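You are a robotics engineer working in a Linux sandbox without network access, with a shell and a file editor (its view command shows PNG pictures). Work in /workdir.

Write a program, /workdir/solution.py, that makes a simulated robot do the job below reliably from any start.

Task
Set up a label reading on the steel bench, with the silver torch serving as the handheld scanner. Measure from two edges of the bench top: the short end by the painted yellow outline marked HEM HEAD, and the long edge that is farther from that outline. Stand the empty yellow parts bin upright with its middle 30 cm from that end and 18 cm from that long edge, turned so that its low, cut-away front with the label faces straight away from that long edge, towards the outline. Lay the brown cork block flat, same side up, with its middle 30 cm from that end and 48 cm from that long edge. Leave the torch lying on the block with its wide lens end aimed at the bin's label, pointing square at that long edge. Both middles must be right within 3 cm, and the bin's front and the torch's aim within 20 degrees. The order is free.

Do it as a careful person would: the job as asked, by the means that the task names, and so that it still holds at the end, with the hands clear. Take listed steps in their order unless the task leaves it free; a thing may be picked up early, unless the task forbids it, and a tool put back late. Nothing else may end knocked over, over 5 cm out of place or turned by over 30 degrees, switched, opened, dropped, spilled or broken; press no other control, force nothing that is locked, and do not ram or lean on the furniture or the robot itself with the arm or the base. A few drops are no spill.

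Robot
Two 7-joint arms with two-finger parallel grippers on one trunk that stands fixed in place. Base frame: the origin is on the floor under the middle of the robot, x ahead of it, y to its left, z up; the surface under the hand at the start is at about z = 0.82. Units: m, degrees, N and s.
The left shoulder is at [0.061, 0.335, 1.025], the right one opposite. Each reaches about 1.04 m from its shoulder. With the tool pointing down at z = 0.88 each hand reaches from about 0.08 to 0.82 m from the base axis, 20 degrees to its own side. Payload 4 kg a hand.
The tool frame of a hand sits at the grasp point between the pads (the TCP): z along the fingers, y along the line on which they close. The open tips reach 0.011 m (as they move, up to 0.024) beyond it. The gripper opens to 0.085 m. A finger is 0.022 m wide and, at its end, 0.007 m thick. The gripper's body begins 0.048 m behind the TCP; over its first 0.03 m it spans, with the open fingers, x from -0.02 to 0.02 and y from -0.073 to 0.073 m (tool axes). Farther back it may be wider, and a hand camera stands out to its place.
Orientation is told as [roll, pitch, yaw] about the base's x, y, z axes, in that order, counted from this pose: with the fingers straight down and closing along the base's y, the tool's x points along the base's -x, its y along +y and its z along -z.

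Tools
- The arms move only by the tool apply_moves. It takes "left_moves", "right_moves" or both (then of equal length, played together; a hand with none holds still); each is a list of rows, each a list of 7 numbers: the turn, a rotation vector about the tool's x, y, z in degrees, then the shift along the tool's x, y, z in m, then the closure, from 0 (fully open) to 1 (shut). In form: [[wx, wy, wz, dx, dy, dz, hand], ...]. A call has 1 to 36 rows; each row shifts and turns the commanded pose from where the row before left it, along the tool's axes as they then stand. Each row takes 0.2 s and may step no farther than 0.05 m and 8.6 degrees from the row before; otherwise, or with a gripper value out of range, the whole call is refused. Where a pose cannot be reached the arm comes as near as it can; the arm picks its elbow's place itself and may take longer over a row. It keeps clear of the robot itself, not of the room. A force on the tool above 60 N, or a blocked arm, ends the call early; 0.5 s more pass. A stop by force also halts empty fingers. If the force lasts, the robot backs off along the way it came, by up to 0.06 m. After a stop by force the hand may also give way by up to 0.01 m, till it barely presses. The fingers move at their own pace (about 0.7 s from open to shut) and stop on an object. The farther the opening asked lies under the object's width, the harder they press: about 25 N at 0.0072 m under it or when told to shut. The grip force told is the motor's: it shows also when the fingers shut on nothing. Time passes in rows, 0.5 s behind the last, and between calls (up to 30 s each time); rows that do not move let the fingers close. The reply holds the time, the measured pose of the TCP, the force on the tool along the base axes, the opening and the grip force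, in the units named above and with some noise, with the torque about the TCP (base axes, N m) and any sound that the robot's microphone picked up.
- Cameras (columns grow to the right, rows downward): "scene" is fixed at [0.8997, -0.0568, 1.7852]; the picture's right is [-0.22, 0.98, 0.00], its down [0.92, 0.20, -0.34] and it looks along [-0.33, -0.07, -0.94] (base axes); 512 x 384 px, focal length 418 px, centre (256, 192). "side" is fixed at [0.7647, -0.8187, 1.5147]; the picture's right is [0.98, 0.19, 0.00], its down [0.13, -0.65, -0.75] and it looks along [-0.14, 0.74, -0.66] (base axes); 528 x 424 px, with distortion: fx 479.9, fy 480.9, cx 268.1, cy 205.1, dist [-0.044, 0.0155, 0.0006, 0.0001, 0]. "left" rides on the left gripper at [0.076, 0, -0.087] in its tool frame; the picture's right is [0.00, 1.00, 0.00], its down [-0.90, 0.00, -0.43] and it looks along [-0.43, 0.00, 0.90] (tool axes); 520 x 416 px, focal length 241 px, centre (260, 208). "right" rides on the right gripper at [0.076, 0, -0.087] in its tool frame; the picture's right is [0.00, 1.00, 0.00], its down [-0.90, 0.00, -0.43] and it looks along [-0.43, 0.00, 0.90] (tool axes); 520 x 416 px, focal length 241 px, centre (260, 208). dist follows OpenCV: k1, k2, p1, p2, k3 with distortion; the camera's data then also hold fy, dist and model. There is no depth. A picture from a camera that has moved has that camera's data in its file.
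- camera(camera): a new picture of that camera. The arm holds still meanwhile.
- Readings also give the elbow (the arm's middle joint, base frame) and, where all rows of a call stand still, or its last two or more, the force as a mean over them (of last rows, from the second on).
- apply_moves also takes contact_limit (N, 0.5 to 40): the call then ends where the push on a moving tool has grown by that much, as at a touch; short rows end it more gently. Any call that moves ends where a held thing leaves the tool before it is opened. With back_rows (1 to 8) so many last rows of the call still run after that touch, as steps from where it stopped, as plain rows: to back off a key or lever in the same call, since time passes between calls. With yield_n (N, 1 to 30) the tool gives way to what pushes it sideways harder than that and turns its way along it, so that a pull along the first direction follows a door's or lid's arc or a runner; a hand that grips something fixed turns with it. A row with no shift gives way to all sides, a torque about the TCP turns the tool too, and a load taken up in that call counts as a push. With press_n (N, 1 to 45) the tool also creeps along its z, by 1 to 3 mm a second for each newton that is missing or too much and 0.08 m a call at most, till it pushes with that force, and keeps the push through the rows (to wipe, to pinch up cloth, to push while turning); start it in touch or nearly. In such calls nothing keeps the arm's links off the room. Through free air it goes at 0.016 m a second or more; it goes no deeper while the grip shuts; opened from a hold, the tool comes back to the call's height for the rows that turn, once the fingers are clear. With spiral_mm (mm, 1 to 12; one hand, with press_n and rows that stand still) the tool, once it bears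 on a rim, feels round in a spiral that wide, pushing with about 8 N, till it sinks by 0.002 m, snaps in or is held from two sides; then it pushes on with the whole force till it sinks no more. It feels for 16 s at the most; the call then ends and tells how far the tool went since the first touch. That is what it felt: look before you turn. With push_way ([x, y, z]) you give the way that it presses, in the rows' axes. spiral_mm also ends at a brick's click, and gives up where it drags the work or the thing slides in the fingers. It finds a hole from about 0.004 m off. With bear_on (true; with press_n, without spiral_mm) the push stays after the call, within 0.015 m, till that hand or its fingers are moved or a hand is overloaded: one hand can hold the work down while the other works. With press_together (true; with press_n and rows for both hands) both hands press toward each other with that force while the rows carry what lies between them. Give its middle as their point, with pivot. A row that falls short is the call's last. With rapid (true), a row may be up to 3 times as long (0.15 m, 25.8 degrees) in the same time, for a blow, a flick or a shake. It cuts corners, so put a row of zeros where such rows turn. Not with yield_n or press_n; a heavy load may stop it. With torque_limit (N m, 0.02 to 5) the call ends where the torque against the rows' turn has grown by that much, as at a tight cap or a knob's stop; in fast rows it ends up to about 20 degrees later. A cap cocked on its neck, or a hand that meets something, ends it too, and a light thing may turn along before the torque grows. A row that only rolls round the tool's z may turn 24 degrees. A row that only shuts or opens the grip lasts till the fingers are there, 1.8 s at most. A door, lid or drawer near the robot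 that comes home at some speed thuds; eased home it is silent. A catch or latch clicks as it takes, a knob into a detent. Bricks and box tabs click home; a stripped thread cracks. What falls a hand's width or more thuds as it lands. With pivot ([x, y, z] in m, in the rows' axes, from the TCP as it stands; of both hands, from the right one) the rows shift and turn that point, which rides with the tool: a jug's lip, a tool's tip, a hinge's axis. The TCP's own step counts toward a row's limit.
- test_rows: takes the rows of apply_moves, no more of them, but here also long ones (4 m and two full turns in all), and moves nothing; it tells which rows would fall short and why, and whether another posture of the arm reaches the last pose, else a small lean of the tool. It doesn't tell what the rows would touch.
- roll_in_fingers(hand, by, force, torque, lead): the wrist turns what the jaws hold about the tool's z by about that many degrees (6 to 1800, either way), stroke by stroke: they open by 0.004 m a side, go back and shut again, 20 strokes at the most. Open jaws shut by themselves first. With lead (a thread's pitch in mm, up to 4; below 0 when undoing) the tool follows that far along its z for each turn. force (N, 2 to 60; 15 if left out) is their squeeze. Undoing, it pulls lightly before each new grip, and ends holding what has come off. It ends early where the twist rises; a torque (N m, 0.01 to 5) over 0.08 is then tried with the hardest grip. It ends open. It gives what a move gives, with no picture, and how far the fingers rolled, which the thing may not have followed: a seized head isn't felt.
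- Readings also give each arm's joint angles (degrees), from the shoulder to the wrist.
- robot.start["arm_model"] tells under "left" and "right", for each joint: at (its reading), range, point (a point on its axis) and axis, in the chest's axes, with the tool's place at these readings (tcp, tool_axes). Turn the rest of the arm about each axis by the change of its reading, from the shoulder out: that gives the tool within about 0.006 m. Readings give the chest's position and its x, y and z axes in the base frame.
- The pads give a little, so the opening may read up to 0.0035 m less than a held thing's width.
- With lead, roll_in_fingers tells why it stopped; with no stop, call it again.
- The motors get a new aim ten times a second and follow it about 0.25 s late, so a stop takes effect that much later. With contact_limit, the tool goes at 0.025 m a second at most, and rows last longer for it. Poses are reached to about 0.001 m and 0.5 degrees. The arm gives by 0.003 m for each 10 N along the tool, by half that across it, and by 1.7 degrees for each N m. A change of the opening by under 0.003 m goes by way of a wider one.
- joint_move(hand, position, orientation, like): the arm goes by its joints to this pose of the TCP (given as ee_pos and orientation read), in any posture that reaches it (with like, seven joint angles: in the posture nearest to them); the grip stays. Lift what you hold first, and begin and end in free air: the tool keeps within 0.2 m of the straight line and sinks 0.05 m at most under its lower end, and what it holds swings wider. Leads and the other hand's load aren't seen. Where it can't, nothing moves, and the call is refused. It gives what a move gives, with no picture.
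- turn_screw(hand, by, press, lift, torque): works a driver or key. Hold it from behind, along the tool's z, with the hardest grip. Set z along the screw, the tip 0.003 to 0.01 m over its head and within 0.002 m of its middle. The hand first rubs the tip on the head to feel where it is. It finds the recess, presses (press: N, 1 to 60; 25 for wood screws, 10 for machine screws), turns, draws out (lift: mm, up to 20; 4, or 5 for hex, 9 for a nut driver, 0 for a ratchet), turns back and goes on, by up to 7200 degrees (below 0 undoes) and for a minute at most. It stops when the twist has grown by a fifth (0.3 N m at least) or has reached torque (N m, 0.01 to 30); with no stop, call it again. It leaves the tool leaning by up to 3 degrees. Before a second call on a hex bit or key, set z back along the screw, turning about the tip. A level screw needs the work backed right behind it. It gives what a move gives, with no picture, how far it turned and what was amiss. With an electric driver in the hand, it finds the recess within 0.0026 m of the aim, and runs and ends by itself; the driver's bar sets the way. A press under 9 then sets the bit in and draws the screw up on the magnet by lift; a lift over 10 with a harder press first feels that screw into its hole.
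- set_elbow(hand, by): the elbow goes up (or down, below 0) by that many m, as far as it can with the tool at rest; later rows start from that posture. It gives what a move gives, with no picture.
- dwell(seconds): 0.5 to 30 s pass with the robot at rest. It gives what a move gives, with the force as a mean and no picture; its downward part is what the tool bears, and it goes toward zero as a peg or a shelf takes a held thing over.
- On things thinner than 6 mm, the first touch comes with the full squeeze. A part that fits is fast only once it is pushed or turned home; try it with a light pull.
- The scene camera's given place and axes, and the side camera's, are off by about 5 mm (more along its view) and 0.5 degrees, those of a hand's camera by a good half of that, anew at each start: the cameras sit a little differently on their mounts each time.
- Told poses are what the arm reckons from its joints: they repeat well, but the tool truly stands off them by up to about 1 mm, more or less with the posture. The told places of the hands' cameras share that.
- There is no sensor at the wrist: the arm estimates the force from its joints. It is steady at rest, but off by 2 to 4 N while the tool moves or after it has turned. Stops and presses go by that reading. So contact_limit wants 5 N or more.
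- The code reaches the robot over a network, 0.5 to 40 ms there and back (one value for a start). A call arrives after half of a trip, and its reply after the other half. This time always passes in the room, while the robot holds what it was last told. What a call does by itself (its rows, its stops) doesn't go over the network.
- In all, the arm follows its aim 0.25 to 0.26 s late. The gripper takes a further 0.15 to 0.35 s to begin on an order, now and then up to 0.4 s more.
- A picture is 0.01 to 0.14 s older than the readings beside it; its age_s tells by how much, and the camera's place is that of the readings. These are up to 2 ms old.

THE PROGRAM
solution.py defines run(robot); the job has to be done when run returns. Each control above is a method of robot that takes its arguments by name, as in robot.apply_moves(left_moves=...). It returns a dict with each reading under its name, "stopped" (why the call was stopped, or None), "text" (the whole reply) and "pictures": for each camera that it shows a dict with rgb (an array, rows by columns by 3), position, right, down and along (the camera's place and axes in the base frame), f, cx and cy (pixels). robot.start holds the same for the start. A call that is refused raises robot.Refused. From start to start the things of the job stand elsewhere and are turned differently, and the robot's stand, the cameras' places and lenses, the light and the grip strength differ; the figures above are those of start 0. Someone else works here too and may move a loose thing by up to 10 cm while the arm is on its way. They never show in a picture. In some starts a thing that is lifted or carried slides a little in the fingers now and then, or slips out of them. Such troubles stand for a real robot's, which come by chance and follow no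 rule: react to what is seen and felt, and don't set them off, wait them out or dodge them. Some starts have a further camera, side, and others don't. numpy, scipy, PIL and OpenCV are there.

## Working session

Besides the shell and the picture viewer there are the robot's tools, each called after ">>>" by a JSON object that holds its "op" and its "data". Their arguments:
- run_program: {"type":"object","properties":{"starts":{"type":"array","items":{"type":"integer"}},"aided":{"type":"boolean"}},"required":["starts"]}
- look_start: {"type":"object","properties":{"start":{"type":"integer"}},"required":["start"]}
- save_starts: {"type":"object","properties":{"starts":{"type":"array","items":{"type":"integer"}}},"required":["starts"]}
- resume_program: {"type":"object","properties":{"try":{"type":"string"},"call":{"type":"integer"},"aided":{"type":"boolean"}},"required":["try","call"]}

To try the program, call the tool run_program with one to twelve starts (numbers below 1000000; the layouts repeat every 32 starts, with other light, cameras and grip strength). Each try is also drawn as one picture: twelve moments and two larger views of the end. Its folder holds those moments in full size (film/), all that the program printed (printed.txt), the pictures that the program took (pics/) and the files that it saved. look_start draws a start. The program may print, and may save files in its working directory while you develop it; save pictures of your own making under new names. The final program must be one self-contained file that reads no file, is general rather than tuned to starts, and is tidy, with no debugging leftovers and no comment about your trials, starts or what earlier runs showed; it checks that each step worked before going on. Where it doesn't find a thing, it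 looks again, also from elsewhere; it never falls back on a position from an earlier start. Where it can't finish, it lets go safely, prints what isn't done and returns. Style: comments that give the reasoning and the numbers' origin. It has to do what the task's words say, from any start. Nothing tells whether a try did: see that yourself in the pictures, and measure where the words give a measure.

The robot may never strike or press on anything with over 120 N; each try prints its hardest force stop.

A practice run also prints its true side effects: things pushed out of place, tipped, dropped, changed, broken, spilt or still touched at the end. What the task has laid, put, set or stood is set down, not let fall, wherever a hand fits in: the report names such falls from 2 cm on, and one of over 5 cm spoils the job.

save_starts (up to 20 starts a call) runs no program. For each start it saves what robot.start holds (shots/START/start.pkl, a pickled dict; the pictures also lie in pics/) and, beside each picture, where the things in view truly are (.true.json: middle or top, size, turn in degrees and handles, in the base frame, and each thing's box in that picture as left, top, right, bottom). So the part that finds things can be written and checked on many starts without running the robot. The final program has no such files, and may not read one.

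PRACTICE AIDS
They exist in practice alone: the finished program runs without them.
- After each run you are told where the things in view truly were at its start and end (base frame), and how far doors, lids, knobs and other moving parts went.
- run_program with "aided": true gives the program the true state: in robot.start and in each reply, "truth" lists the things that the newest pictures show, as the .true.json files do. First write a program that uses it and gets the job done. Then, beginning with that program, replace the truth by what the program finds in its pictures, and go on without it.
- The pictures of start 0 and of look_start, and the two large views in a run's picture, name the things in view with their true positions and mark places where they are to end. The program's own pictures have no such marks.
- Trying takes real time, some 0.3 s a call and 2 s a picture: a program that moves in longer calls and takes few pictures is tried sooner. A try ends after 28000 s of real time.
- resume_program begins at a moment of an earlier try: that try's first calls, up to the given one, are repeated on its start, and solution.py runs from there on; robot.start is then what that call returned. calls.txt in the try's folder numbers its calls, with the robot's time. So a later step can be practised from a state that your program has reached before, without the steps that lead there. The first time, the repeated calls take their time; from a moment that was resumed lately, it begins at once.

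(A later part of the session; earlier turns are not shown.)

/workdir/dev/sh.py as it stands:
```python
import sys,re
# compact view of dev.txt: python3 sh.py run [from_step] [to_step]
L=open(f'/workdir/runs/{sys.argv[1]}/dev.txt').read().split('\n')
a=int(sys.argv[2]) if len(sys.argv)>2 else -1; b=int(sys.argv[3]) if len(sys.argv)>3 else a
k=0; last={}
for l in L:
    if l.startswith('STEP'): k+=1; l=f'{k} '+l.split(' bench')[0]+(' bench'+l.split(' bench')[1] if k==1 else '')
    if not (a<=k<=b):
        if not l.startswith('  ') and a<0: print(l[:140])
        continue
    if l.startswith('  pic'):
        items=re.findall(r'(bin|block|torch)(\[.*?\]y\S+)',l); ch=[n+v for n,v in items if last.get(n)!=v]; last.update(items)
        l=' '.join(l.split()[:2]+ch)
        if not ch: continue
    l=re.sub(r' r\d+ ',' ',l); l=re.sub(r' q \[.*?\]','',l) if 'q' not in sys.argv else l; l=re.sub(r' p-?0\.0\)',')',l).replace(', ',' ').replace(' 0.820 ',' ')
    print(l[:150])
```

```bash
cd /workdir/dev; python3 sh.py 013_start19 | sed -n '/STAGED/,$p' | grep -E "STEP|Look" | cut -c1-75 | head -12; python3 sh.py 013_start19 4 9 | grep -E "STEP|pic|fit_resting torch|Look| n1 .* [34][0-9]\.[0-9] $" | cut -c1-110 | head -60
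```

```text
4 STEP torch right  lean31 yaw47 h0.015 to (0.795 0.039 0.850 y180.0 p-0.0)
5 STEP torch left draw lean27 yaw-22 h0.000 to (0.748 0.019 0.820 y177.3 p-
Looking again: the torch is not under the fingertips.
6 STEP torch left draw lean27 yaw-22 h0.000 to (0.719 0.010 0.820 y-178.6 p
7 STEP torch right  lean25 yaw-2 h0.020 to (0.762 -0.079 0.820 y180.0 p-0.0
Looking again: the fingers do not hold the torch as they should.
8 STEP torch right  lean18 yaw2 h0.020 to (0.682 -0.119 0.820 y90.0 p-0.0)
Looking again: the fingers do not hold the torch as they should.
9 STEP torch right  lean18 yaw1 h0.020 to (0.682 -0.119 0.820 y90.0 p-0.0)
Looking again: the fingers do not hold the torch as they should.
10 STEP torch right  lean18 yaw-1 h0.020 to (0.682 -0.119 0.820 y90.0 p-0.0
Looking again: the fingers do not hold the torch as they should.
4 STEP torch right  lean31 yaw47 h0.015 to (0.795 0.039 0.850 y180.0)
pic34 right bin[0.48 0.04 0.882]y90.0t0 block[0.786 0.041 0.835]y-179.0t0 torch[0.77 -0.023 0.86]y-133.0t17
  fit_resting torch (0.772 -0.019 0.850 y-133.4) -> (0.771 -0.021 0.850 y-132.1) m0.77 s127
  fit_resting torch (0.771 -0.021 0.850 y-132.1) -> (0.767 -0.025 0.850 y-132.1) m0.64 s120
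  mv t131.7 a r n1 [0.7751 -0.0162 0.8812] F [-0.8 -0.4 -0.6] g 0.0291 36.6 
  mv t135.5 a r n1 [0.8073 0.0396 0.8974] F [0.8 0.3 -2.8] g 0.0291 36.4 
pic36 right block[0.802 0.089 0.835]y164.0t0 torch[0.804 0.012 0.839]y176.0t72
  fit_resting torch (0.795 0.039 0.850 y180.0) -> (0.803 0.017 y177.3) m0.66 s135
5 STEP torch left draw lean27 yaw-22 h0.000 to (0.748 0.019 y177.3)
  fit_resting torch (0.803 0.017 y177.3) -> (0.804 0.013 y-178.6) m0.83 s150
Looking again: the torch is not under the fingertips.
pic42 scene torch[0.798 0.014 0.839]y176.0t72
6 STEP torch left draw lean27 yaw-22 h0.000 to (0.719 0.010 y-178.6)
  fit_resting torch (0.804 0.013 y-178.6) -> (0.799 0.016 y178.6) m0.80 s155
pic47 left torch[0.764 0.013 0.839]y176.0t72
  fit_resting torch (0.759 0.017 y178.6) -> (0.764 0.015 y177.9) m0.78 s163
7 STEP torch right  lean25 yaw-2 h0.020 to (0.762 -0.079 y180.0)
  fit_resting torch (0.764 0.015 y177.9) -> (0.765 0.017 y177.9) m0.80 s132
  fit_resting torch (0.765 0.017 y177.9) -> (0.753 0.022 y0.7) m0.74 s249
  fit_resting torch (0.753 0.022 y0.7) -> (0.755 0.018 y3.4) m0.76 s140
  fit_resting torch (0.755 0.018 y3.4) -> (0.753 0.020 y2.1) m0.74 s285
  mv t227.4 a r n1 [0.7275 0.0183 0.8509] F [-0.5 0.4 1.2] g 0.044 36.8 
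Looking again: the fingers do not hold the torch as they should.
pic56 scene torch[0.764 0.015 0.839]y176.0t72
8 STEP torch right  lean18 yaw2 h0.020 to (0.682 -0.119 y90.0)
  fit_resting torch (0.753 0.020 y2.1) -> (0.756 0.019 y3.4) m0.81 s155
  fit_resting torch (0.756 0.019 y3.4) -> (0.753 0.023 y1.4) m0.78 s298
  mv t252.4 a r n1 [0.7282 0.0216 0.8518] F [2.7 0.4 1.8] g 0.0445 36.7 
Looking again: the fingers do not hold the torch as they should.
pic62 scene torch[0.765 0.017 0.839]y174.0t72
9 STEP torch right  lean18 yaw1 h0.020 to (0.682 -0.119 y90.0)
  fit_resting torch (0.753 0.023 y1.4) -> (0.757 0.022 y1.4) m0.71 s134
  fit_resting torch (0.757 0.022 y1.4) -> (0.754 0.026 y-0.7) m0.74 s264
  mv t274.3 a r n1 [0.7289 0.0258 0.852] F [-0.4 -0.9 1.4] g 0.044 36.3 
Looking again: the fingers do not hold the torch as they should.
pic68 scene torch[0.765 0.02 0.839]y172.0t72
```

```bash
cd /workdir/dev; python3 sh.py 013_start8 | sed -n '/STAGED/,$p' | grep -E "STEP|Look" | sed -E 's/ STEP//; s/ p-0.0\)//; s/ 0.820//; s/ h0.000//; s/ yaw\S+//' | cut -c1-62 | paste - -
```

```text
4 torch left draw lean15 to (0.758 0.124 y-118.6	5 torch right  lean31 h0.020 to (0.726 0.119 y179.5
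6 torch left draw lean15 to (0.768 0.136 y-120.0	7 torch right  lean31 h0.020 to (0.726 0.119 y179.5
8 torch left draw lean15 to (0.760 0.124 y-119.3	9 torch right  lean31 h0.020 to (0.726 0.119 y179.5
10 torch left draw lean15 to (0.757 0.125 y-118.6	11 torch right  lean31 h0.020 to (0.726 0.119 y179.5
12 torch left draw lean15 to (0.761 0.123 y-120.0	13 torch right  lean31 h0.020 to (0.726 0.119 y179.5
14 torch left draw lean15 to (0.763 0.123 y-120.7	15 torch right  lean25 h0.020 to (0.726 0.119 y-150.5
16 torch left draw lean15 to (0.766 0.137 y-119.3	17 torch right  lean31 h0.020 to (0.726 0.119 y179.5
18 torch left draw lean15 to (0.769 0.137 y-120.0	19 torch right  lean31 h0.020 to (0.726 0.119 y179.5
20 torch left draw lean15 to (0.760 0.122 y-120.0	21 torch right  lean31 h0.020 to (0.726 0.119 y179.5
22 torch left draw lean15 to (0.759 0.124 y-119.3	23 torch right  lean31 h0.020 to (0.726 0.119 y179.5
24 torch left draw lean15 to (0.759 0.125 y-118.6	25 torch right  lean31 h0.020 to (0.726 0.119 y179.5
26 torch left draw lean15 to (0.760 0.124 y-119.3	27 torch right  lean31 h0.020 to (0.726 0.119 y179.5
28 block right  lean25 h0.020 to (0.785 -0.001 y-0.5	29 torch left  lean31 h0.045 to (0.795 -0.002 0.850 y179.5
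Looking again: the fingers do not hold the torch as they shoul	30 torch left  lean25 h0.045 to (0.790 0.000 0.850 y179.5
```

```bash
cd /workdir/dev; wc -l p[0-4]*.py; cat p0_head.py p1_shapes.py
```

```text
   77 p0_head.py
   96 p1_shapes.py
  406 p2_see.py
  463 p3_plan.py
  350 p4_act.py
 1392 total
"""Set up a label reading: stand the parts bin, lay the cork block, lay the torch on the block.

The program works in rounds. It looks at the bench, picks the first thing that is not where the
task wants it, moves that thing, and looks again, until all three are seen in place. A thing that
somebody moves, or that slips from the fingers, is thereby found anew and taken again.

Poses of things are 4 x 4 matrices in the base frame. Lengths are in m and angles in radians.
"""
import contextlib
import functools
import itertools
from dataclasses import dataclass

import cv2
import numpy as np
from scipy import ndimage
from scipy.spatial.transform import Rotation

DEG = np.pi / 180
SIDES = ('left', 'right')
BENCH_Z = 0.82              # height of the bench top, from the robot's description

# The task's measures.
FROM_END = 0.30
BIN_FROM_EDGE = 0.18
BLOCK_FROM_EDGE = 0.48


class GiveUp(Exception):
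    """The job cannot be finished; the message tells why."""


class Setback(Exception):
    """A step did not work out; the program looks again and plans anew."""


# ------------------------------------------------------------------------------------------------
# Geometry
# ------------------------------------------------------------------------------------------------

def wrap(angle):
    return (angle + np.pi) % (2 * np.pi) - np.pi


def frame(x=0.0, y=0.0, z=0.0, yaw=0.0, pitch=0.0):
    """The pose at (x, y, z) that is turned by pitch about y, then by yaw about z."""
    cy, sy, cp, sp = np.cos(yaw), np.sin(yaw), np.cos(pitch), np.sin(pitch)
    return np.array([[cy * cp, -sy, cy * sp, x], [sy * cp, cy, sy * sp, y],
                     [-sp, 0, cp, z], [0, 0, 0, 1]])


def heading(pose):
    return np.arctan2(pose[1, 0], pose[0, 0])


def apply(pose, points):
    return points @ pose[:3, :3].T + pose[:3, 3]


def apart(a, b):
    """How far two poses are from each other, seen from above."""
    return np.hypot(*(a[:2, 3] - b[:2, 3]))


def box(xs, ys, zs):
    return np.array(list(itertools.product(xs, ys, zs)), float)


def skin(corners, spacing=0.012):
    """Points all over a solid whose eight corners are given in the order of box()."""
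    counts = [max(2, int(np.linalg.norm(corners[k] - corners[0]) / spacing) + 2) for k in (4, 2, 1)]
    shares = box(*[np.linspace(0, 1, n) for n in counts])
    shares = shares[((shares == 0) | (shares == 1)).any(axis=1)]
    unit = box((0, 1), (0, 1), (0, 1))
    return np.prod(1 - np.abs(shares[:, None] - unit), axis=2) @ corners


# ------------------------------------------------------------------------------------------------
# Shapes of the things and of the hand, measured on close pictures
# ------------------------------------------------------------------------------------------------

@dataclass(eq=False)
class Thing:
    """Its frame is under its middle, with x along its length, towards its front or lens."""
    name: str
    size: tuple             # length, width, height
    parts: list             # convex pieces that together make its outline
    surface: str            # the View attribute that marks its pixels
    symmetry: float         # the turn after which it looks the same again
    thickness: float        # between the pads, where it is gripped


def bin_parts():
    """Floor, back, the front that is cut down to 0.065, the sides and the two front posts."""
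    x, y, top = 0.116, 0.0735, 0.124
    parts = [box((-x, x), (-y, y), (0,)), box((-x,), (-y, y), (0, top)),
             box((x,), (-y, y), (0, 0.065))]
    for side in (-1, 1):
        parts += [box((-x, x), (side * y,), (0, top)),
                  box((x,), (side * y, side * (y - 0.012)), (0, top))]
    return parts


# Along the torch as it lies: x, height of its axis, radius. Tail, neck, back of the head, lens.
TORCH_RINGS = ((-0.083, 0.0145, 0.0145), (0.018, 0.020, 0.0145),
               (0.045, 0.021, 0.021), (0.083, 0.023, 0.0215))


def torch_parts():
    turn = np.arange(12) * 30 * DEG
    rings = [np.column_stack([np.full(12, x), r * np.cos(turn), z + r * np.sin(turn)])
             for x, z, r in TORCH_RINGS]
    return [np.vstack(pair) for pair in zip(rings, rings[1:])]


BIN = Thing('bin', (0.235, 0.15, 0.125), bin_parts(), 'yellow', 2 * np.pi, 0.003)
BLOCK = Thing('block', (0.11, 0.062, 0.03), [box((-0.055, 0.055), (-0.031, 0.031), (0, 0.03))],
              'cork', np.pi, 0.062)
TORCH = Thing('torch', (0.167, 0.044, 0.044), torch_parts(), 'metal', 2 * np.pi, 0.03)
THINGS = (BIN, BLOCK, TORCH)
BIN_LABEL = box((0.1175,), (-0.052, 0.052), (0.032, 0.058))


def turned(thing, a, b):
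    """The angle between two poses of a thing, not counting a turn that leaves it the same."""
    angle = (heading(a) - heading(b)) % thing.symmetry
    return min(angle, thing.symmetry - angle)


def on_block(pose):
    return pose[2, 3] > BENCH_Z + BLOCK.size[2] / 2


FULL_GAP = 0.0853           # what the open gripper reads
WRIST_TO_TCP = 0.31         # from the arm model


def tip_reach(gap):
    """How far the fingertips stand beyond the TCP: 0.024 shut, 0.011 open, on 0.057 m links."""
    return 0.0245 - 0.057 + np.sqrt(0.057 ** 2 - (gap / 2 - 0.0057) ** 2)


def finger_parts(gap):
    """Pad, knuckle, inner link and outer link of both fingers, in the tool frame."""
    half, tip = gap / 2, tip_reach(gap)
    inner = box((-0.019, 0.019), (0.008, 0.028), (-0.08, tip - 0.042))
    inner[1::2, 1] = (half, half + 0.016) * 2
    outer = box((-0.009, 0.009), (0.03, 0.072), (-0.07, tip - 0.042))
    outer[1::2, 1] = (half + 0.016, half + 0.033) * 2
    finger = [box((-0.011, 0.011), (half, half + 0.013), (tip - 0.038, tip)),
              box((-0.014, 0.014), (half, half + 0.032), (tip - 0.05, tip - 0.039)), inner, outer]
    return finger + [part * (1, -1, 1) for part in finger]


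PALM = box((-0.02, 0.02), (-0.038, 0.038), (-0.095, -0.047))
HAND_BACK = [box((-0.02, 0.02), (-0.072, 0.072), (-0.095, -0.07)),      # cranks of the fingers
             box((-0.056, 0.038), (-0.038, 0.038), (-0.13, -0.078)),    # body and cable box
             box((0.038, 0.10), (-0.025, 0.025), (-0.125, -0.078)),     # camera
             box((-0.04, 0.085), (-0.047, 0.047), (-0.165, -0.13)),     # the wrist's collar
             box((-0.042, 0.042), (-0.042, 0.042), (-0.35, -0.165))]    # wrist


def tool_pose(readings, side):
    pose = frame(*readings[side + '_ee_pos'])
    turn = Rotation.from_euler('xyz', readings[side + '_orientation'], degrees=True)
    pose[:3, :3] = turn.as_matrix() @ np.diag([-1.0, 1, -1])
    return pose


def shoulder(side):
    return np.array([0.06, 0.33 if side == 'left' else -0.33, 1.025])
```

```bash
cd /workdir/dev; cat p4_act.py
```

```text
# ------------------------------------------------------------------------------------------------
# Moving
# ------------------------------------------------------------------------------------------------

# Where an idle hand waits: out of the fixed cameras' view, its own camera facing the work.
PARKED = {'left': np.array([0.46, 0.50, 1.16, 80 * DEG, -20 * DEG]),
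          'right': np.array([0.46, -0.55, 1.16, -100 * DEG, -20 * DEG])}
ELBOW_UP = [0, 20, 0, 80, 0, 80, 0]     # the posture that arm_angles reckons with
SHUT = 0.0
EMPTY = 0.0015                          # fingers closer than half the bin's wall hold nothing


class Arms:
    """The robot's controls, in stances and finger gaps."""

    def __init__(self, robot):
        self.robot = robot
        self.readings = robot.start
        self.fixed_cameras = [name for name in robot.start['pictures'] if name not in SIDES]
        self.asked_gap = {side: FULL_GAP for side in SIDES}
        # The clearest View.sideways_error so far; with half not mirroring it tells nothing.
        self.camera_error = {side: (0.5, 0.0) for side in SIDES}

    def pose(self, side):
        return tool_pose(self.readings, side)

    def stance(self, side):
        pose = self.pose(side)
        yaw = np.arctan2(pose[0, 1], -pose[1, 1])
        return unwound(side, np.array([*pose[:3, 3], yaw, np.arctan2(pose[2, 0], -pose[2, 2])]))

    def gap(self, side):
        return self.readings[side + '_finger_gap']

    def holds(self, side, thing):
        """The pads give, so the gap may read 0.0035 under the thing's thickness."""
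        return self.gap(side) > EMPTY and abs(self.gap(side) - thing.thickness) < 0.0045

    def look(self, camera):
        view = View(camera, self.robot.camera(camera=camera)['pictures'][camera], self.readings)
        if view.on_hand:
            tool = self.pose(camera)
            error = min(self.camera_error[camera], view.sideways_error(tool, self.gap(camera)))
            self.camera_error[camera] = error
            view.position -= tool[:3, 1] * error[1]
        return view

    def _row(self, side, motion):
        closure = np.clip(1 - self.asked_gap[side] / FULL_GAP, 0, 1)
        return [float(value) for value in (*motion, closure)]

    def _play(self, side, rows, **options):
        for first in range(0, len(rows), 36):
            moves = {side + '_moves': rows[first:first + 36]}
            self.readings = self.robot.apply_moves(**moves, **options)
            if self.readings['stopped']:
                return self.readings['stopped']
        return None

    def move(self, side, stances, shift=0.04, turn=8 * DEG, **options):
        """Go through the stances by rows of that size; gives the reason if the move was stopped."""
        knots = [self.stance(side), *stances]
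        poses = [self.pose(side)] + [stance_pose(stance) for leg in zip(knots, knots[1:])
                                     for stance in between(*leg, shift, turn)[1:]]
        rows = []
        for before, after in zip(poses, poses[1:]):
            change = np.linalg.inv(before) @ after
            twist = Rotation.from_matrix(change[:3, :3]).as_rotvec(degrees=True)
            twist *= min(1.0, 8.5 / max(np.linalg.norm(twist), 1e-6))       # a row's limit is 8.6
            rows.append(self._row(side, [*twist, *change[:3, 3]]))
        return self._play(side, rows, **options)

    def go(self, side, stances, **options):
        """Move, and make sure that the hand has arrived."""
        for _ in range(2):
            stopped = self.move(side, stances, **options)
            if stopped:
                raise Setback(f'the {side} hand was stopped: {stopped}')
            stances = stances[-1:]
            off = np.linalg.inv(stance_pose(stances[0])) @ self.pose(side)
            if (np.linalg.norm(off[:3, 3]) < 0.004
                    and Rotation.from_matrix(off[:3, :3]).magnitude() < 2.5 * DEG):
                return
            if np.linalg.norm(self.readings[side + '_wrist_force']) > 10:
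                break           # something holds it back; a second go would only press harder
        raise Setback(f'the {side} hand fell short')

    def lower(self, side, floor):
        """Go straight down, to that height at the most; tells whether something was touched."""
        stance = self.stance(side)
        # At 1.5 mm a row the arm's lag of 0.25 s adds only some 6 N after the touch.
        return self.move(side, [raised(stance, floor - stance[2])], shift=0.0015, contact_limit=6)

    def set_gap(self, side, gap):
        if gap != self.asked_gap[side]:
            self.asked_gap[side] = gap
            self._play(side, [self._row(side, [0] * 6)])

    def rise(self, side):
        """Draw the empty hand back along its fingers to travel height."""
        stance = self.stance(side)
        if stance[2] < TRAVEL_Z - 0.005:
            self.move(side, [backed(stance, TRAVEL_Z - stance[2])], shift=0.025)

    def travel(self, side, stance):
        """Take the open hand to a stance at travel height; by the joints if rows fall short."""
        self.rise(side)
        self.set_gap(side, FULL_GAP)
        try:
            self.go(side, [unwound(side, stance)])
        except Setback:
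            if self.readings['stopped'] or not self.swing(side, raised(stance, 0.04)):
                raise
            self.go(side, [unwound(side, stance)])

    def swing(self, side, stance):
        """Go by the joints, into the elbow-up posture; tells whether the robot found a way."""
        turn = Rotation.from_matrix(stance_pose(stance)[:3, :3] @ np.diag([-1.0, 1, -1]))
        try:
            self.readings = self.robot.joint_move(
                hand=side, position=stance[:3].tolist(),
                orientation=turn.as_euler('xyz', degrees=True).tolist(), like=ELBOW_UP)
        except self.robot.Refused:
            return False
        return True

    def park(self, side):
        if np.linalg.norm(self.stance(side)[:3] - PARKED[side][:3]) > 0.02:
            self.travel(side, PARKED[side])

    def look_at(self, spot):
        """A picture of a spot on the bench, by the nearer hand pointing at it from 0.28 m above."""
        side = min(SIDES, key=lambda side: abs(spot[1] - shoulder(side)[1]))
        way = spot - shoulder(side)
        yaw, distance = np.arctan2(way[1], way[0]), np.hypot(way[0], way[1])
        out = np.clip(distance - 0.1, 0.35, 0.6)        # well within reach and clear of the trunk
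        place = apply(frame(*shoulder(side)[:2], BENCH_Z, yaw), np.array([out, 0, 0.28]))
        self.travel(side, np.array([*place, yaw, min(np.arctan2(distance - out, 0.28), 45 * DEG)]))
        view = self.look(side)
        self.park(side)
        return view


# ------------------------------------------------------------------------------------------------
# The job
# ------------------------------------------------------------------------------------------------

MOST_ROUNDS = 27            # three things, up to three steps for each, three tries for each step
MOST_SETBACKS = 7           # in a row; so many are no chance mishaps any more


class Job:
    def __init__(self, robot):
        self.arms = Arms(robot)
        self.bench = None
        self.poses = {}
        self.clutter = None
        self.missed = None      # a thing that a close look did not find where it was expected
        self.undone = list(THINGS)

    def planner(self):
        return Planner(self.bench, self.clutter, self.poses)

    def others(self, thing):
        return {other: pose for other, pose in self.poses.items() if other is not thing}

    def run(self):
        for side in SIDES:
            self.arms.swing(side, PARKED[side])
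        setbacks = 0
        for _ in range(MOST_ROUNDS):
            try:
                self.survey()
                self.undone = self.planner().pending()
                if not self.undone:
                    return
                self.carry_out(self.planner().next_step())
                setbacks = 0
            except Setback as setback:
                print(f'Looking again: {setback}.')
                setbacks += 1
                if setbacks == MOST_SETBACKS:
                    raise GiveUp(str(setback)) from setback
        raise GiveUp('the things did not stay in place')

    # -- Looking ---------------------------------------------------------------------------------

    def survey(self):
        """Find the bench's corner, the three things and the clutter, with the hands clear."""
        for side in SIDES:
            self.arms.park(side)
        views = [self.arms.look(camera) for camera in (*self.arms.fixed_cameras, *SIDES)]
        self.bench = self.bench or self.find_bench(views)
        for thing in THINGS:
            self.poses[thing] = self.find(views, thing)
        self.missed = None
        self.clutter = map_clutter(views, self.bench, self.poses)

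    def find_bench(self, views):
        """If these views leave the corner in doubt, look along the bench's near part too."""
        more = (self.arms.look_at(spot) for spot in box([0.5], (0.3, 0, -0.3), [BENCH_Z]))
        for seen in itertools.accumulate(([view] for view in more), initial=views):
            bench = Bench(seen)
            if bench.confirmed(seen):
                return bench
        raise Setback('the corner of the bench by the painted outline is not to be seen')

    def find(self, views, thing):
        """Where the thing is. Whatever the far views leave in doubt is looked at from close by."""
        known, others = self.poses.get(thing), self.others(thing)
        if known is not None and thing is not self.missed:
            sighting = fit(views, thing, known, others, bias=1.0)   # close looks tell its front
            if (sighting.match > GLIMPSED and apart(known, sighting.pose) < 0.016
                    and turned(thing, known, sighting.pose) < 12 * DEG):
                return known
        hint = search(views, thing, self.bench, others)
        if known is None and hint.match > PLAIN:
            return hint.pose
        places = [hint.pose, known] if hint.match > PLAIN else [known, hint.pose]
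        places += [self.bench.place(*place) for place in box((0.15, 0.42), (0.15, 0.42, 0.7), [0])]
        for spot in (place[:3, 3] for place in places if place is not None):
            sighting = search([self.arms.look_at(spot)], thing, self.bench, others, spot)
            expected = known is not None and apart(known, sighting.pose) < 0.03
            if sighting.match > (FOUND if expected else PLAIN):
                return sighting.pose
        raise Setback(f'the {thing.name} is not to be seen')

    def look_closely(self, side, thing):
        """Measure the thing with the hand's camera; gives how far its ends were off."""
        views, known = [self.arms.look(side)], self.poses[thing]
        if thing is TORCH and apart(known, self.poses[BLOCK]) < 0.18:   # it may have nudged its bed
            bed = fit(views, BLOCK, self.poses[BLOCK], self.others(BLOCK))
            if bed.match > GLIMPSED:
                self.poses[BLOCK] = bed.pose
        # Front and back differ by 4 % of the bin's outline and by 24 % of the torch's. Less than a
        # quarter of that is no reason to doubt which way it faces.
        bias = 0.06 if thing is TORCH else 0.01
        sighting = fit_resting(views, thing, known, self.others(thing), bias)
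        if sighting.match < FOUND:
            self.missed = thing
            raise Setback(f'the {thing.name} is not where it was')
        self.poses[thing] = sighting.pose
        return (np.linalg.norm(sighting.pose[:3, 3] - known[:3, 3])
                + turned(thing, known, sighting.pose) * thing.size[0] / 2)

    def check_grip(self, step):
        if not self.arms.holds(step.side, step.thing):
            raise Setback(f'the fingers do not hold the {step.thing.name} as they should')

    def slide(self, step, held):
        """How far, seen from above, the block has slid from where it was gripped.

        The bin fills the picture, and the torch mirrors the fingers; for these two, the look after
        setting them down tells.
        """
        if step.thing is not BLOCK:
            return np.zeros(2)
        expected = self.arms.pose(step.side) @ held
        sighting = fit_held([self.arms.look(step.side)], BLOCK, expected, step.grip.spot)
        return (sighting.pose - expected)[:2, 3] * (sighting.match > PLAIN)

    # -- Handling --------------------------------------------------------------------------------

    def carry_out(self, step):
        step = self.approach(step)
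        if not step:
            return
        if step.grip:
            self.carry(step)
        else:
            self.drag(step)
        self.arms.move(step.side, [hovering(self.arms.stance(step.side))], shift=0.025)
        self.arms.set_gap(step.side, FULL_GAP)
        self.look_closely(step.side, step.thing)

    def approach(self, step):
        """Bring the fingers to the thing, looking on the way; gives the step as last planned."""
        arms, thing, side = self.arms, step.thing, step.side
        close = False
        for _ in range(8):
            if close:
                arms.set_gap(side, step.gap)
                arms.go(side, [self.over(step)], shift=0.03)
            else:
                arms.travel(side, hovering(step.start))
            known = self.poses[thing]
            hidden = close and step.gap == SHUT         # behind the fingers
            shifted = 0.0 if hidden else self.look_closely(side, thing)
            if close and shifted < 0.008:       # no more than two looks differ by: the plan stands
                step.follow(self.poses[thing] @ np.linalg.inv(known))
                end = step.start if step.grip else raised(step.start, 0.008)
                arms.go(side, [self.over(step), end], shift=0.005, contact_limit=10)
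                return step
            if not self.planner().pending():
                return None
            before, step = step, self.planner().next_step(step)
            if (step.thing, step.side) != (thing, side):
                return None
            close = np.abs(step.start - before.start).max() < 0.2 and shifted < 0.02
        raise Setback(f'the {thing.name} does not lie still')

    @staticmethod
    def over(step):
        """The stance with the fingertips just above the thing."""
        return backed(step.start, 0.055 if step.grip else 0.03)

    def drag(self, step):
        """Feel for the thing's top, then slide it; the rubber pads hold better than the bench."""
        arms, side = self.arms, step.side
        if not arms.lower(side, step.start[2] - 0.008):
            raise Setback(f'the {step.thing.name} is not under the fingertips')
        arms.move(side, [arms.stance(side) + step.route[-1] - step.start], shift=0.005,
                  press_n=6, push_way=(-arms.pose(side)[2, :3]).tolist())
        self.poses[step.thing] = step.target

    def carry(self, step):
        """Grip the thing, carry it along the route and set it down."""
        arms, thing, side = self.arms, step.thing, step.side
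        arms.set_gap(side, SHUT)
        held = np.linalg.inv(stance_pose(step.start)) @ self.poses[thing]
        try:
            self.check_grip(step)
            arms.go(side, step.route[:1], shift=0.01)
            self.check_grip(step)
            arms.go(side, step.route[1:], shift=0.02, turn=6 * DEG)
            self.check_grip(step)
            self.poses[thing] = step.target
            arms.go(side, [step.route[-1] - (*self.slide(step, held), 0, 0, 0)], shift=0.01)
        finally:
            self.set_down(step)

    def set_down(self, step):
        """Lower the hand until what it holds bears on the block or the bench, then let go."""
        arms, side = self.arms, step.side
        on_bench = step.grip.stance(frame(z=BENCH_Z))[2]
        if arms.gap(side) > EMPTY and arms.stance(side)[2] > on_bench + 0.002:
            arms.lower(side, on_bench - 0.005)
        arms.set_gap(side, step.gap)


def run(robot):
    job = Job(robot)
    try:
        job.run()
        print('The bin, the block and the torch are in place.')
    except (GiveUp, robot.Refused) as trouble:
        print(f'Stopped: {trouble}. Not in place: {", ".join(thing.name for thing in job.undone)}.')
        for side in SIDES:      # Job.carry has set down whatever they held
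            with contextlib.suppress(robot.Refused):
                job.arms.rise(side)
```

```bash
cd /workdir/dev; cat p2_see.py
```

```text
# ------------------------------------------------------------------------------------------------
# Seeing
# ------------------------------------------------------------------------------------------------

# Matches (see Witness). The cameras' errors cost a thing in full view up to a quarter of its match.
PLAIN = 0.72                # the thing, beyond doubt
FOUND = 0.55                # enough to measure it where it is expected
GLIMPSED = 0.4              # enough to bear out a known pose from afar, or when it is half hidden


def disc(radius):
    size = 2 * max(1, int(round(radius))) + 1
    return cv2.getStructuringElement(cv2.MORPH_ELLIPSE, (size, size))


def morph(mask, operation, radius):
    return cv2.morphologyEx(mask.astype(np.uint8), operation, disc(radius)) > 0


def plane(xs, ys, z):
    return box(xs, ys, (z,)).reshape(len(xs), len(ys), 3)


def fill_hull(mask, pixels, value=1):
    corners = cv2.convexHull((np.clip(pixels, -5000, 5000) * 16).astype(np.int32))
    cv2.fillConvexPoly(mask, corners, value, shift=4)


class View:
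    """One picture: its camera, and what kind of surface each pixel shows."""

    def __init__(self, name, picture, readings):
        self.name = name
        self.position = np.array(picture['position'], float)
        self.axes = np.array([picture['right'], picture['down'], picture['along']], float)
        self.focal = np.array([picture['f'], picture.get('fy', picture['f'])])
        self.centre = np.array([picture['cx'], picture['cy']]) - 0.5
        self.radial = picture['dist'][:2] if 'dist' in picture else None
        self.shape = picture['rgb'].shape[:2]
        self.on_hand = name in SIDES
        self.clear = ~self._robot_mask(readings)
        self._classify(np.asarray(picture['rgb'], np.float32))

    def project(self, points):
        local = (points - self.position) @ self.axes.T
        flat = local[..., :2] / np.maximum(local[..., 2:], 1e-3)
        if self.radial is not None:
            square = np.minimum((flat ** 2).sum(axis=-1, keepdims=True), 1.0)
            flat = flat * (1 + self.radial[0] * square + self.radial[1] * square ** 2)
        return flat * self.focal + self.centre

    def sample(self, image, grid):
        """The image's values at a 2-D array of points in space; 0 outside the picture."""
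        pixels = np.clip(self.project(grid), -10, 2000).astype(np.float32)
        return cv2.remap(image.astype(np.float32), pixels[..., 0], pixels[..., 1], cv2.INTER_LINEAR)

    def error(self, point):
        """Fixed cameras are off by 5 mm and 0.5 degrees, hand cameras by a good half of that."""
        distance = np.linalg.norm(point - self.position)
        return np.hypot(0.005, 0.5 * DEG * distance) * (0.6 if self.on_hand else 1.0)

    def scale(self, point):
        """Pixels for each metre at that point."""
        return self.focal[0] / max(0.08, (point - self.position) @ self.axes[2])

    def doubt(self, point):
        """How far a place on the bench may be misjudged: that error and 2 px, seen aslant."""
        ray = self.position - point
        return (self.error(point) + 2 / self.scale(point)) * np.linalg.norm(ray) / ray[2]

    def _robot_mask(self, readings):
        mask = np.zeros(self.shape, np.uint8)
        ball = box(*[(-1, 0, 1)] * 3)
        ball *= 0.06 / np.maximum(1, np.linalg.norm(ball, axis=1, keepdims=True))   # arm's radius
        for side in SIDES:
            tool = tool_pose(readings, side)
            parts = finger_parts(readings[side + '_finger_gap']) + [PALM]
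            parts = [apply(tool, part) for part in parts + (HAND_BACK if side != self.name else [])]
            joints = [shoulder(side) - (0, 0, 0.28), shoulder(side), readings[side + '_elbow'],
                      apply(tool, np.array([0, 0, -WRIST_TO_TCP]))]
            for start, end in zip(joints, joints[1:]):
                knots = np.linspace(start, end, 5)
                parts += [np.vstack([a + ball, b + ball]) for a, b in zip(knots, knots[1:])]
            for part in parts:
                if ((part - self.position) @ self.axes[2]).min() > 0.01:
                    fill_hull(mask, self.project(part))
        return morph(mask, cv2.MORPH_DILATE, 5)

    def _bench_pixels(self, tones):
        """Pixels that mostly show bare bench, and the pixels for each metre there."""
        rows, columns = np.indices(self.shape)
        rays = np.dstack([(columns - self.centre[0]) / self.focal[0],
                          (rows - self.centre[1]) / self.focal[1], np.ones(self.shape)]) @ self.axes
        depth = (BENCH_Z - self.position[2]) / np.minimum(rays[..., 2], -1e-3)
        spots = self.position + rays * depth[..., None]
        # Most of what lies ahead of the robot, and is neither dark nor vivid, is the bench.
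        plain = self.clear & (tones[..., 1] < 0.25) & (tones[..., 2] > np.log(50))
        bench = plain & (np.abs(spots[..., 0] - 0.65) < 0.35) & (np.abs(spots[..., 1] + 0.2) < 0.42)
        if bench.sum() < 3000:      # nothing to judge the colours by: the picture tells nothing
            self.clear[:] = False
            bench = ~self.clear
        return bench, self.focal[0] / np.median(depth[bench])

    def _classify(self, rgb):
        """Sort pixels by log(R/G), log(G/B) and log(G), each counted from the bench's own.

        That takes out the camera's colour cast and exposure. The two ratios are then about
        (0.11, 0.10) for the floor, (0.23, 0.39) for cork, (0.17, 0.87) for the yellow of bin and
        paint, and (0.46, 0.40) for orange tool handles; the limits lie between these.
        """
        logs = np.log(cv2.GaussianBlur(rgb, (0, 0), 0.8) + 4)
        tones = np.dstack([logs[..., 0] - logs[..., 1], logs[..., 1] - logs[..., 2], logs[..., 1]])
        bench, scale = self._bench_pixels(tones)
        red, yellow, light = cv2.split(tones - np.median(tones[bench], axis=0))

        self.yellow = (yellow > 0.42) & (red < 0.4 * yellow) & (red > 0)
        self.cork = (yellow > 0.22) & (red > 0.42 * yellow) & (red < 0.9 * yellow)
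        smooth_red = cv2.GaussianBlur(red, (0, 0), 1.0)
        self.floor = (smooth_red > 0.055) & (yellow < 0.22)
        grey = (np.abs(smooth_red) < 0.055) & (np.abs(yellow) < 0.12)
        # Sheen and the lens's dark corners shade the bench, so brightness is counted locally.
        weight = (grey & (light > -0.6) & self.clear).astype(np.float32)
        light = light - cv2.blur(light * weight, (91, 91)) / (cv2.blur(weight, (91, 91)) + 0.01)
        self.dark = light < -0.55
        self.steel = grey & ~self.dark

        # The torch is as grey as the bench, but full of sharp glints, which soft shadows lack.
        # Its pixels lie among fine detail, near a glint, and away from what is coloured or black.
        detail = np.abs(light - cv2.GaussianBlur(light, (0, 0), 1.5))
        sharp = detail > max(0.025, 6 * np.median(detail[bench]))       # well over the grain
        self.bare = grey & (light > -0.25) & ~sharp
        coloured = morph(self.yellow | self.cork | (red > 0.25), cv2.MORPH_OPEN, 0.003 * scale)
        black = morph(self.dark, cv2.MORPH_OPEN, 0.008 * scale)         # wider than its switch
        other = morph(coloured | black, cv2.MORPH_DILATE, 3) | ~self.clear
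        edges = morph(other, cv2.MORPH_DILATE, 1) | self.dark
        busy = morph(sharp & ~edges, cv2.MORPH_CLOSE, 0.013 * scale)
        glints = morph(busy & ~other & (light > 0.18), cv2.MORPH_OPEN, 1)
        near_glint = ndimage.distance_transform_edt(~glints) < 0.04 * scale
        # Where it lies on the block, it is simply what fills the gap between two strips of cork.
        bridged = morph(morph(self.cork, cv2.MORPH_OPEN, 1), cv2.MORPH_CLOSE, 0.03 * scale)
        self.metal = near_glint & (morph(busy, cv2.MORPH_ERODE, 1) & ~other
                                   | bridged & ~self.cork & ~self.yellow)

    def sideways_error(self, tool, gap):
        """The two black fingers mirror each other about the tool's middle, wherever it seems to be.

        Gives the share of their faces that does not mirror, and where along y that middle is.
        """
        across, along = np.arange(-150, 151) * 0.0005, tip_reach(gap) - np.arange(1, 23) * 0.002
        faces = box((0.011,), across, along).reshape(len(across), len(along), 3)

        def mismatch(shift):
            dark = self.sample(self.dark, apply(tool, faces + (0, shift, 0)))
            return (np.abs(dark - dark[::-1]).sum() + 1) / (dark.sum() + 1)

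        return min((mismatch(shift), shift) for shift in np.arange(-16, 17) * 0.0005)

    def outline(self, thing, pose):
        mask = np.zeros(self.shape, np.uint8)
        for part in thing.parts:
            fill_hull(mask, self.project(apply(pose, part)))
        return mask > 0


class Witness:
    """What one picture says for or against poses of one thing near a guess."""

    def __init__(self, view, thing, guess, others):
        self.view, self.thing = view, thing
        self.points = np.vstack(thing.parts)
        self.cuts = np.cumsum([len(part) for part in thing.parts])[:-1]
        reach = thing.size[0] / 2 + 0.07
        room = guess[:3, 3] + box((-reach, reach), (-reach, reach), (0, thing.size[2]))
        pixels = view.project(room)
        self.low, high = [np.clip(limit, 0, view.shape[::-1]).astype(int)
                          for limit in (pixels.min(axis=0), pixels.max(axis=0))]
        self.votes = votes(view, thing, others)[self.low[1]:high[1], self.low[0]:high[0]].copy()
        self.scale = view.scale(guess[:3, 3])
        self.trust = view.doubt(guess[:3, 3]) ** -2

    def draw(self, pose):
        mask = np.zeros(self.votes.shape, np.uint8)
        for pixels in np.split(self.view.project(apply(pose, self.points)) - self.low, self.cuts):
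            fill_hull(mask, pixels)
        if self.thing is BIN and (self.view.position - pose[:3, 3]) @ pose[:3, 0] > BIN_LABEL[0, 0]:
            fill_hull(mask, self.view.project(apply(pose, BIN_LABEL)) - self.low, 0)
        return mask

    def score(self, pose):
        """The area inside the outline that looks like the thing, less the area that does not."""
        mask = self.draw(pose)
        return cv2.mean(self.votes, mask)[0] * cv2.countNonZero(mask) * self.trust / self.scale ** 2

    def match(self, pose):
        """How well the outline is filled and its surround empty (1 at best); the share in view."""
        mask = self.draw(pose)
        away = cv2.distanceTransform(1 - mask, cv2.DIST_L2, 3) / self.scale
        known = self.votes != 0
        inside, around = known & (mask > 0), known & (away > 0.006) & (away < 0.02)
        if inside.sum() < 30 or around.sum() < 30:
            return 0.0, 0.0
        share = inside.sum() / self.scale ** 2 / (self.thing.size[0] * self.thing.size[1])
        if self.thing is BLOCK:
            share *= 2          # the torch may cover the other half
        return (self.votes[inside] > 0).mean() - (self.votes[around] > 0).mean(), min(1.0, share)


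def votes(view, thing, others):
    """For each pixel: 1 if it looks like the thing, -1 if not, 0 if the thing may be hidden."""
    own = getattr(view, thing.surface)
    hidden = ~view.clear
    if BIN in others:
        hidden |= view.outline(BIN, others[BIN]) & ~own
    if thing is BLOCK:
        hidden |= morph(view.metal, cv2.MORPH_DILATE, 4) & ~own
    if thing is TORCH:      # beside the bin, one flank mirrors its yellow
        hidden |= morph(view.yellow, cv2.MORPH_DILATE, 3) & ~own
    return np.where(own, 1, -1).astype(np.float32) * ~hidden


def climb(score, steps, rounds):
    """The offsets, starting from none, with the highest score; the steps halve in each round."""
    moves = np.vstack([np.diag(steps), -np.diag(steps)])
    best = np.zeros(len(steps))
    top = score(best)
    for _ in range(rounds):
        for _ in range(8):
            before = top
            for move in moves:
                value = score(best + move)
                if value > top:
                    best, top = best + move, value
            if top == before:
                break
        moves = moves / 2
    return best, top


@dataclass
class Sighting:
    pose: np.ndarray
    score: float
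    match: float

    def merit(self):
        return self.score * self.match


def testify(views, thing, guess, others):
    witnesses = [Witness(view, thing, guess, others) for view in views]
    return [witness for witness in witnesses if np.count_nonzero(witness.votes) > 100]


def judge(witnesses, pose):
    if not witnesses:
        return Sighting(pose, 0.0, 0.0)
    matches, shares = np.array([witness.match(pose) for witness in witnesses]).T
    weights = shares * [witness.trust for witness in witnesses]
    # A glimpse of a part counts for less than a full view.
    match = matches @ weights / max(weights.sum(), 1.0) * min(1.0, np.sqrt(shares.sum()))
    return Sighting(pose, max(0.0, sum(witness.score(pose) for witness in witnesses)), match)


def fit(views, thing, guess, others, bias=0.0):
    """Slide and turn a resting thing from a guess to match the pictures.

    It is taken to face the other way if that scores higher by more than the share given as bias.
    """
    witnesses = testify(views, thing, guess, others)

    def refine(start, step, rounds):
        def pose(offset):
            return start @ frame(offset[0], offset[1], yaw=offset[2])
        offset, top = climb(lambda offset: sum(w.score(pose(offset)) for w in witnesses),
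                            (step, step, 2 * step / thing.size[0]), rounds)
        return pose(offset), top

    rough, _ = refine(guess, 0.008, 2)
    best, top = refine(rough, 0.004, 3)
    if thing.symmetry > np.pi:
        reverse, score = refine(rough @ frame(yaw=np.pi), 0.004, 3)
        if score - top > bias * abs(top):
            best = reverse
    return judge(witnesses, best)


def fit_resting(views, thing, guess, others, bias=0.0):
    """Fit a thing on the bench or, if it is the torch and its barrel is over the block, on that."""
    def at(height):
        start = frame(*guess[:2, 3], BENCH_Z + height, heading(guess))
        return fit(views, thing, start, others, bias)

    def over_block(sighting):
        barrel = apply(np.linalg.inv(others[BLOCK]) @ sighting.pose,
                       box((-0.05, -0.025, 0), (0,), (0,)))
        return (np.abs(barrel[:, :2]) < np.array(BLOCK.size[:2]) / 2).all(axis=1).any()

    low = at(0)
    if thing is TORCH and BLOCK in others and apart(guess, others[BLOCK]) < 0.1:
        high = at(BLOCK.size[2])
        if over_block(high) and (over_block(low) or high.merit() > low.merit()):
            return high
    return low


def fit_held(views, thing, guess, spot):
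    """Fit a gripped thing: between the pads it can only slide, and swing about the grip's spot."""
    witnesses = testify(views, thing, guess, {})

    def pose(offset):
        swing = frame(*spot, pitch=offset[2]) @ frame(*np.negative(spot))
        return guess @ frame(offset[0], 0, offset[1]) @ swing

    offset, _ = climb(lambda offset: sum(w.score(pose(offset)) for w in witnesses),
                      (0.004, 0.004, 4 * DEG), 3)
    return judge(witnesses, pose(offset))


def search(views, thing, bench, others, spot=None):
    """Look for a thing all over the bench before the robot, or within 0.2 m of a spot.

    The pictures are laid into one map from above, the thing's footprint is tried at each place
    and turn, and the best few places are fitted properly.
    """
    cell = 0.005
    grid = plane(np.arange(0.15, 1.05, cell), np.arange(-0.62, 0.62, cell), BENCH_Z + 0.02)
    total = sum(view.sample(votes(view, thing, others), grid) for view in views)
    total /= np.maximum(1.5, sum(view.sample(view.clear, grid) for view in views))
    half = np.array(thing.size[:2]) / 2 * (1, 0.75 if thing is TORCH else 1)    # its mean width
    span = np.arange(-int(np.hypot(*half + 0.025) / cell), int(np.hypot(*half + 0.025) / cell) + 1)
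    offsets = plane(span * cell, span * cell, 0)
    turns = np.arange(0, 180, 10) * DEG
    scores = []
    for turn in turns:
        beyond = (np.abs(apply(frame(yaw=-turn), offsets)[..., :2]) - half).max(axis=2)
        inside, around = beyond <= 0, (beyond > 0.005) & (beyond < 0.025)
        scores.append(cv2.filter2D(total, -1, inside / inside.sum() - around / around.sum() / 2))
    scores = np.array(scores)
    peaks = np.where(bench.margin(grid) > 0.015, scores.max(axis=0), -9)
    if spot is not None:
        peaks[np.linalg.norm(grid - spot, axis=2) > 0.2] = -9
    best, highest = None, peaks.max()
    for _ in range(3):
        at = np.unravel_index(peaks.argmax(), peaks.shape)
        if best and peaks[at] < 0.5 * highest:
            break
        guess = frame(*grid[at][:2], BENCH_Z, turns[scores[:, at[0], at[1]].argmax()])
        sighting = fit_resting(views, thing, guess, others)
        if not best or sighting.merit() > best.merit():
            best = sighting
        peaks[np.linalg.norm(grid - grid[at], axis=2) < 0.08] = -9
    return best


class Bench:
    """The corner of the bench top from which the task measures.

    The robot stands at the long edge that is away from the painted outline, with the outline's
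    short end to its left. In the corner's frame the top is where x > 0 and y < 0.
    """

    def __init__(self, views):
        """Find the square corner that takes in the most steel and the least floor."""
        rough = max((self._best_corner(views, turn * DEG, 0.01) for turn in range(-24, 25, 3)),
                    key=lambda found: found[0])[1]
        turns = heading(rough) + np.arange(-2, 2.1, 0.5) * DEG
        self.corner = max((self._best_corner(views, turn, 0.003) for turn in turns),
                          key=lambda found: found[0])[1]

    @staticmethod
    def _best_corner(views, turn, cell):
        middle = frame(0.45, 0.0, BENCH_Z, turn)
        span = np.arange(-0.6, 0.6, cell)
        local = plane(span, span, 0)
        grid = apply(middle, local)
        total = sum(view.sample((1.0 * view.steel - view.floor - view.dark) * view.clear, grid)
                    / view.doubt(middle[:3, 3]) for view in views)
        total *= np.linalg.norm(local, axis=2) < 0.6        # the same ground for every turn
        sums = total[::-1].cumsum(axis=0)[::-1].cumsum(axis=1)
        i, j = np.unravel_index(sums.argmax(), sums.shape)
        return sums[i, j], middle @ frame(span[i] - cell / 2, span[j] + cell / 2)

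    def confirmed(self, views):
        """Steel gives way to floor across both edges, and the painted outline lies as it should."""
        def share(surface, from_edge, from_end):
            grid = apply(self.corner, plane(np.arange(*from_edge, 0.005),
                                            -np.arange(*from_end, 0.005), 0))
            seen = sum(view.sample(view.clear, grid).sum() for view in views)
            return sum(view.sample(getattr(view, surface) & view.clear, grid).sum()
                       for view in views) / max(seen, 1.0)

        inside, outside, along = (0.01, 0.035), (-0.035, -0.01), (0.02, 0.45)
        return (share('steel', inside, along) - share('steel', outside, along) > 0.3
                and share('steel', along, inside) - share('steel', along, outside) > 0.3
                and share('yellow', (0.42, 0.8), (0, 0.65)) > 0.015)

    def place(self, from_edge, from_end, yaw=0.0):
        """A pose on the top; with yaw 0 it faces straight away from the long edge."""
        return self.corner @ frame(from_edge, -from_end, yaw=yaw)

    def margin(self, points):
        """How far the points lie inside the two edges."""
        local = apply(np.linalg.inv(self.corner), points)
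        return np.minimum(local[..., 0], -local[..., 1])
```

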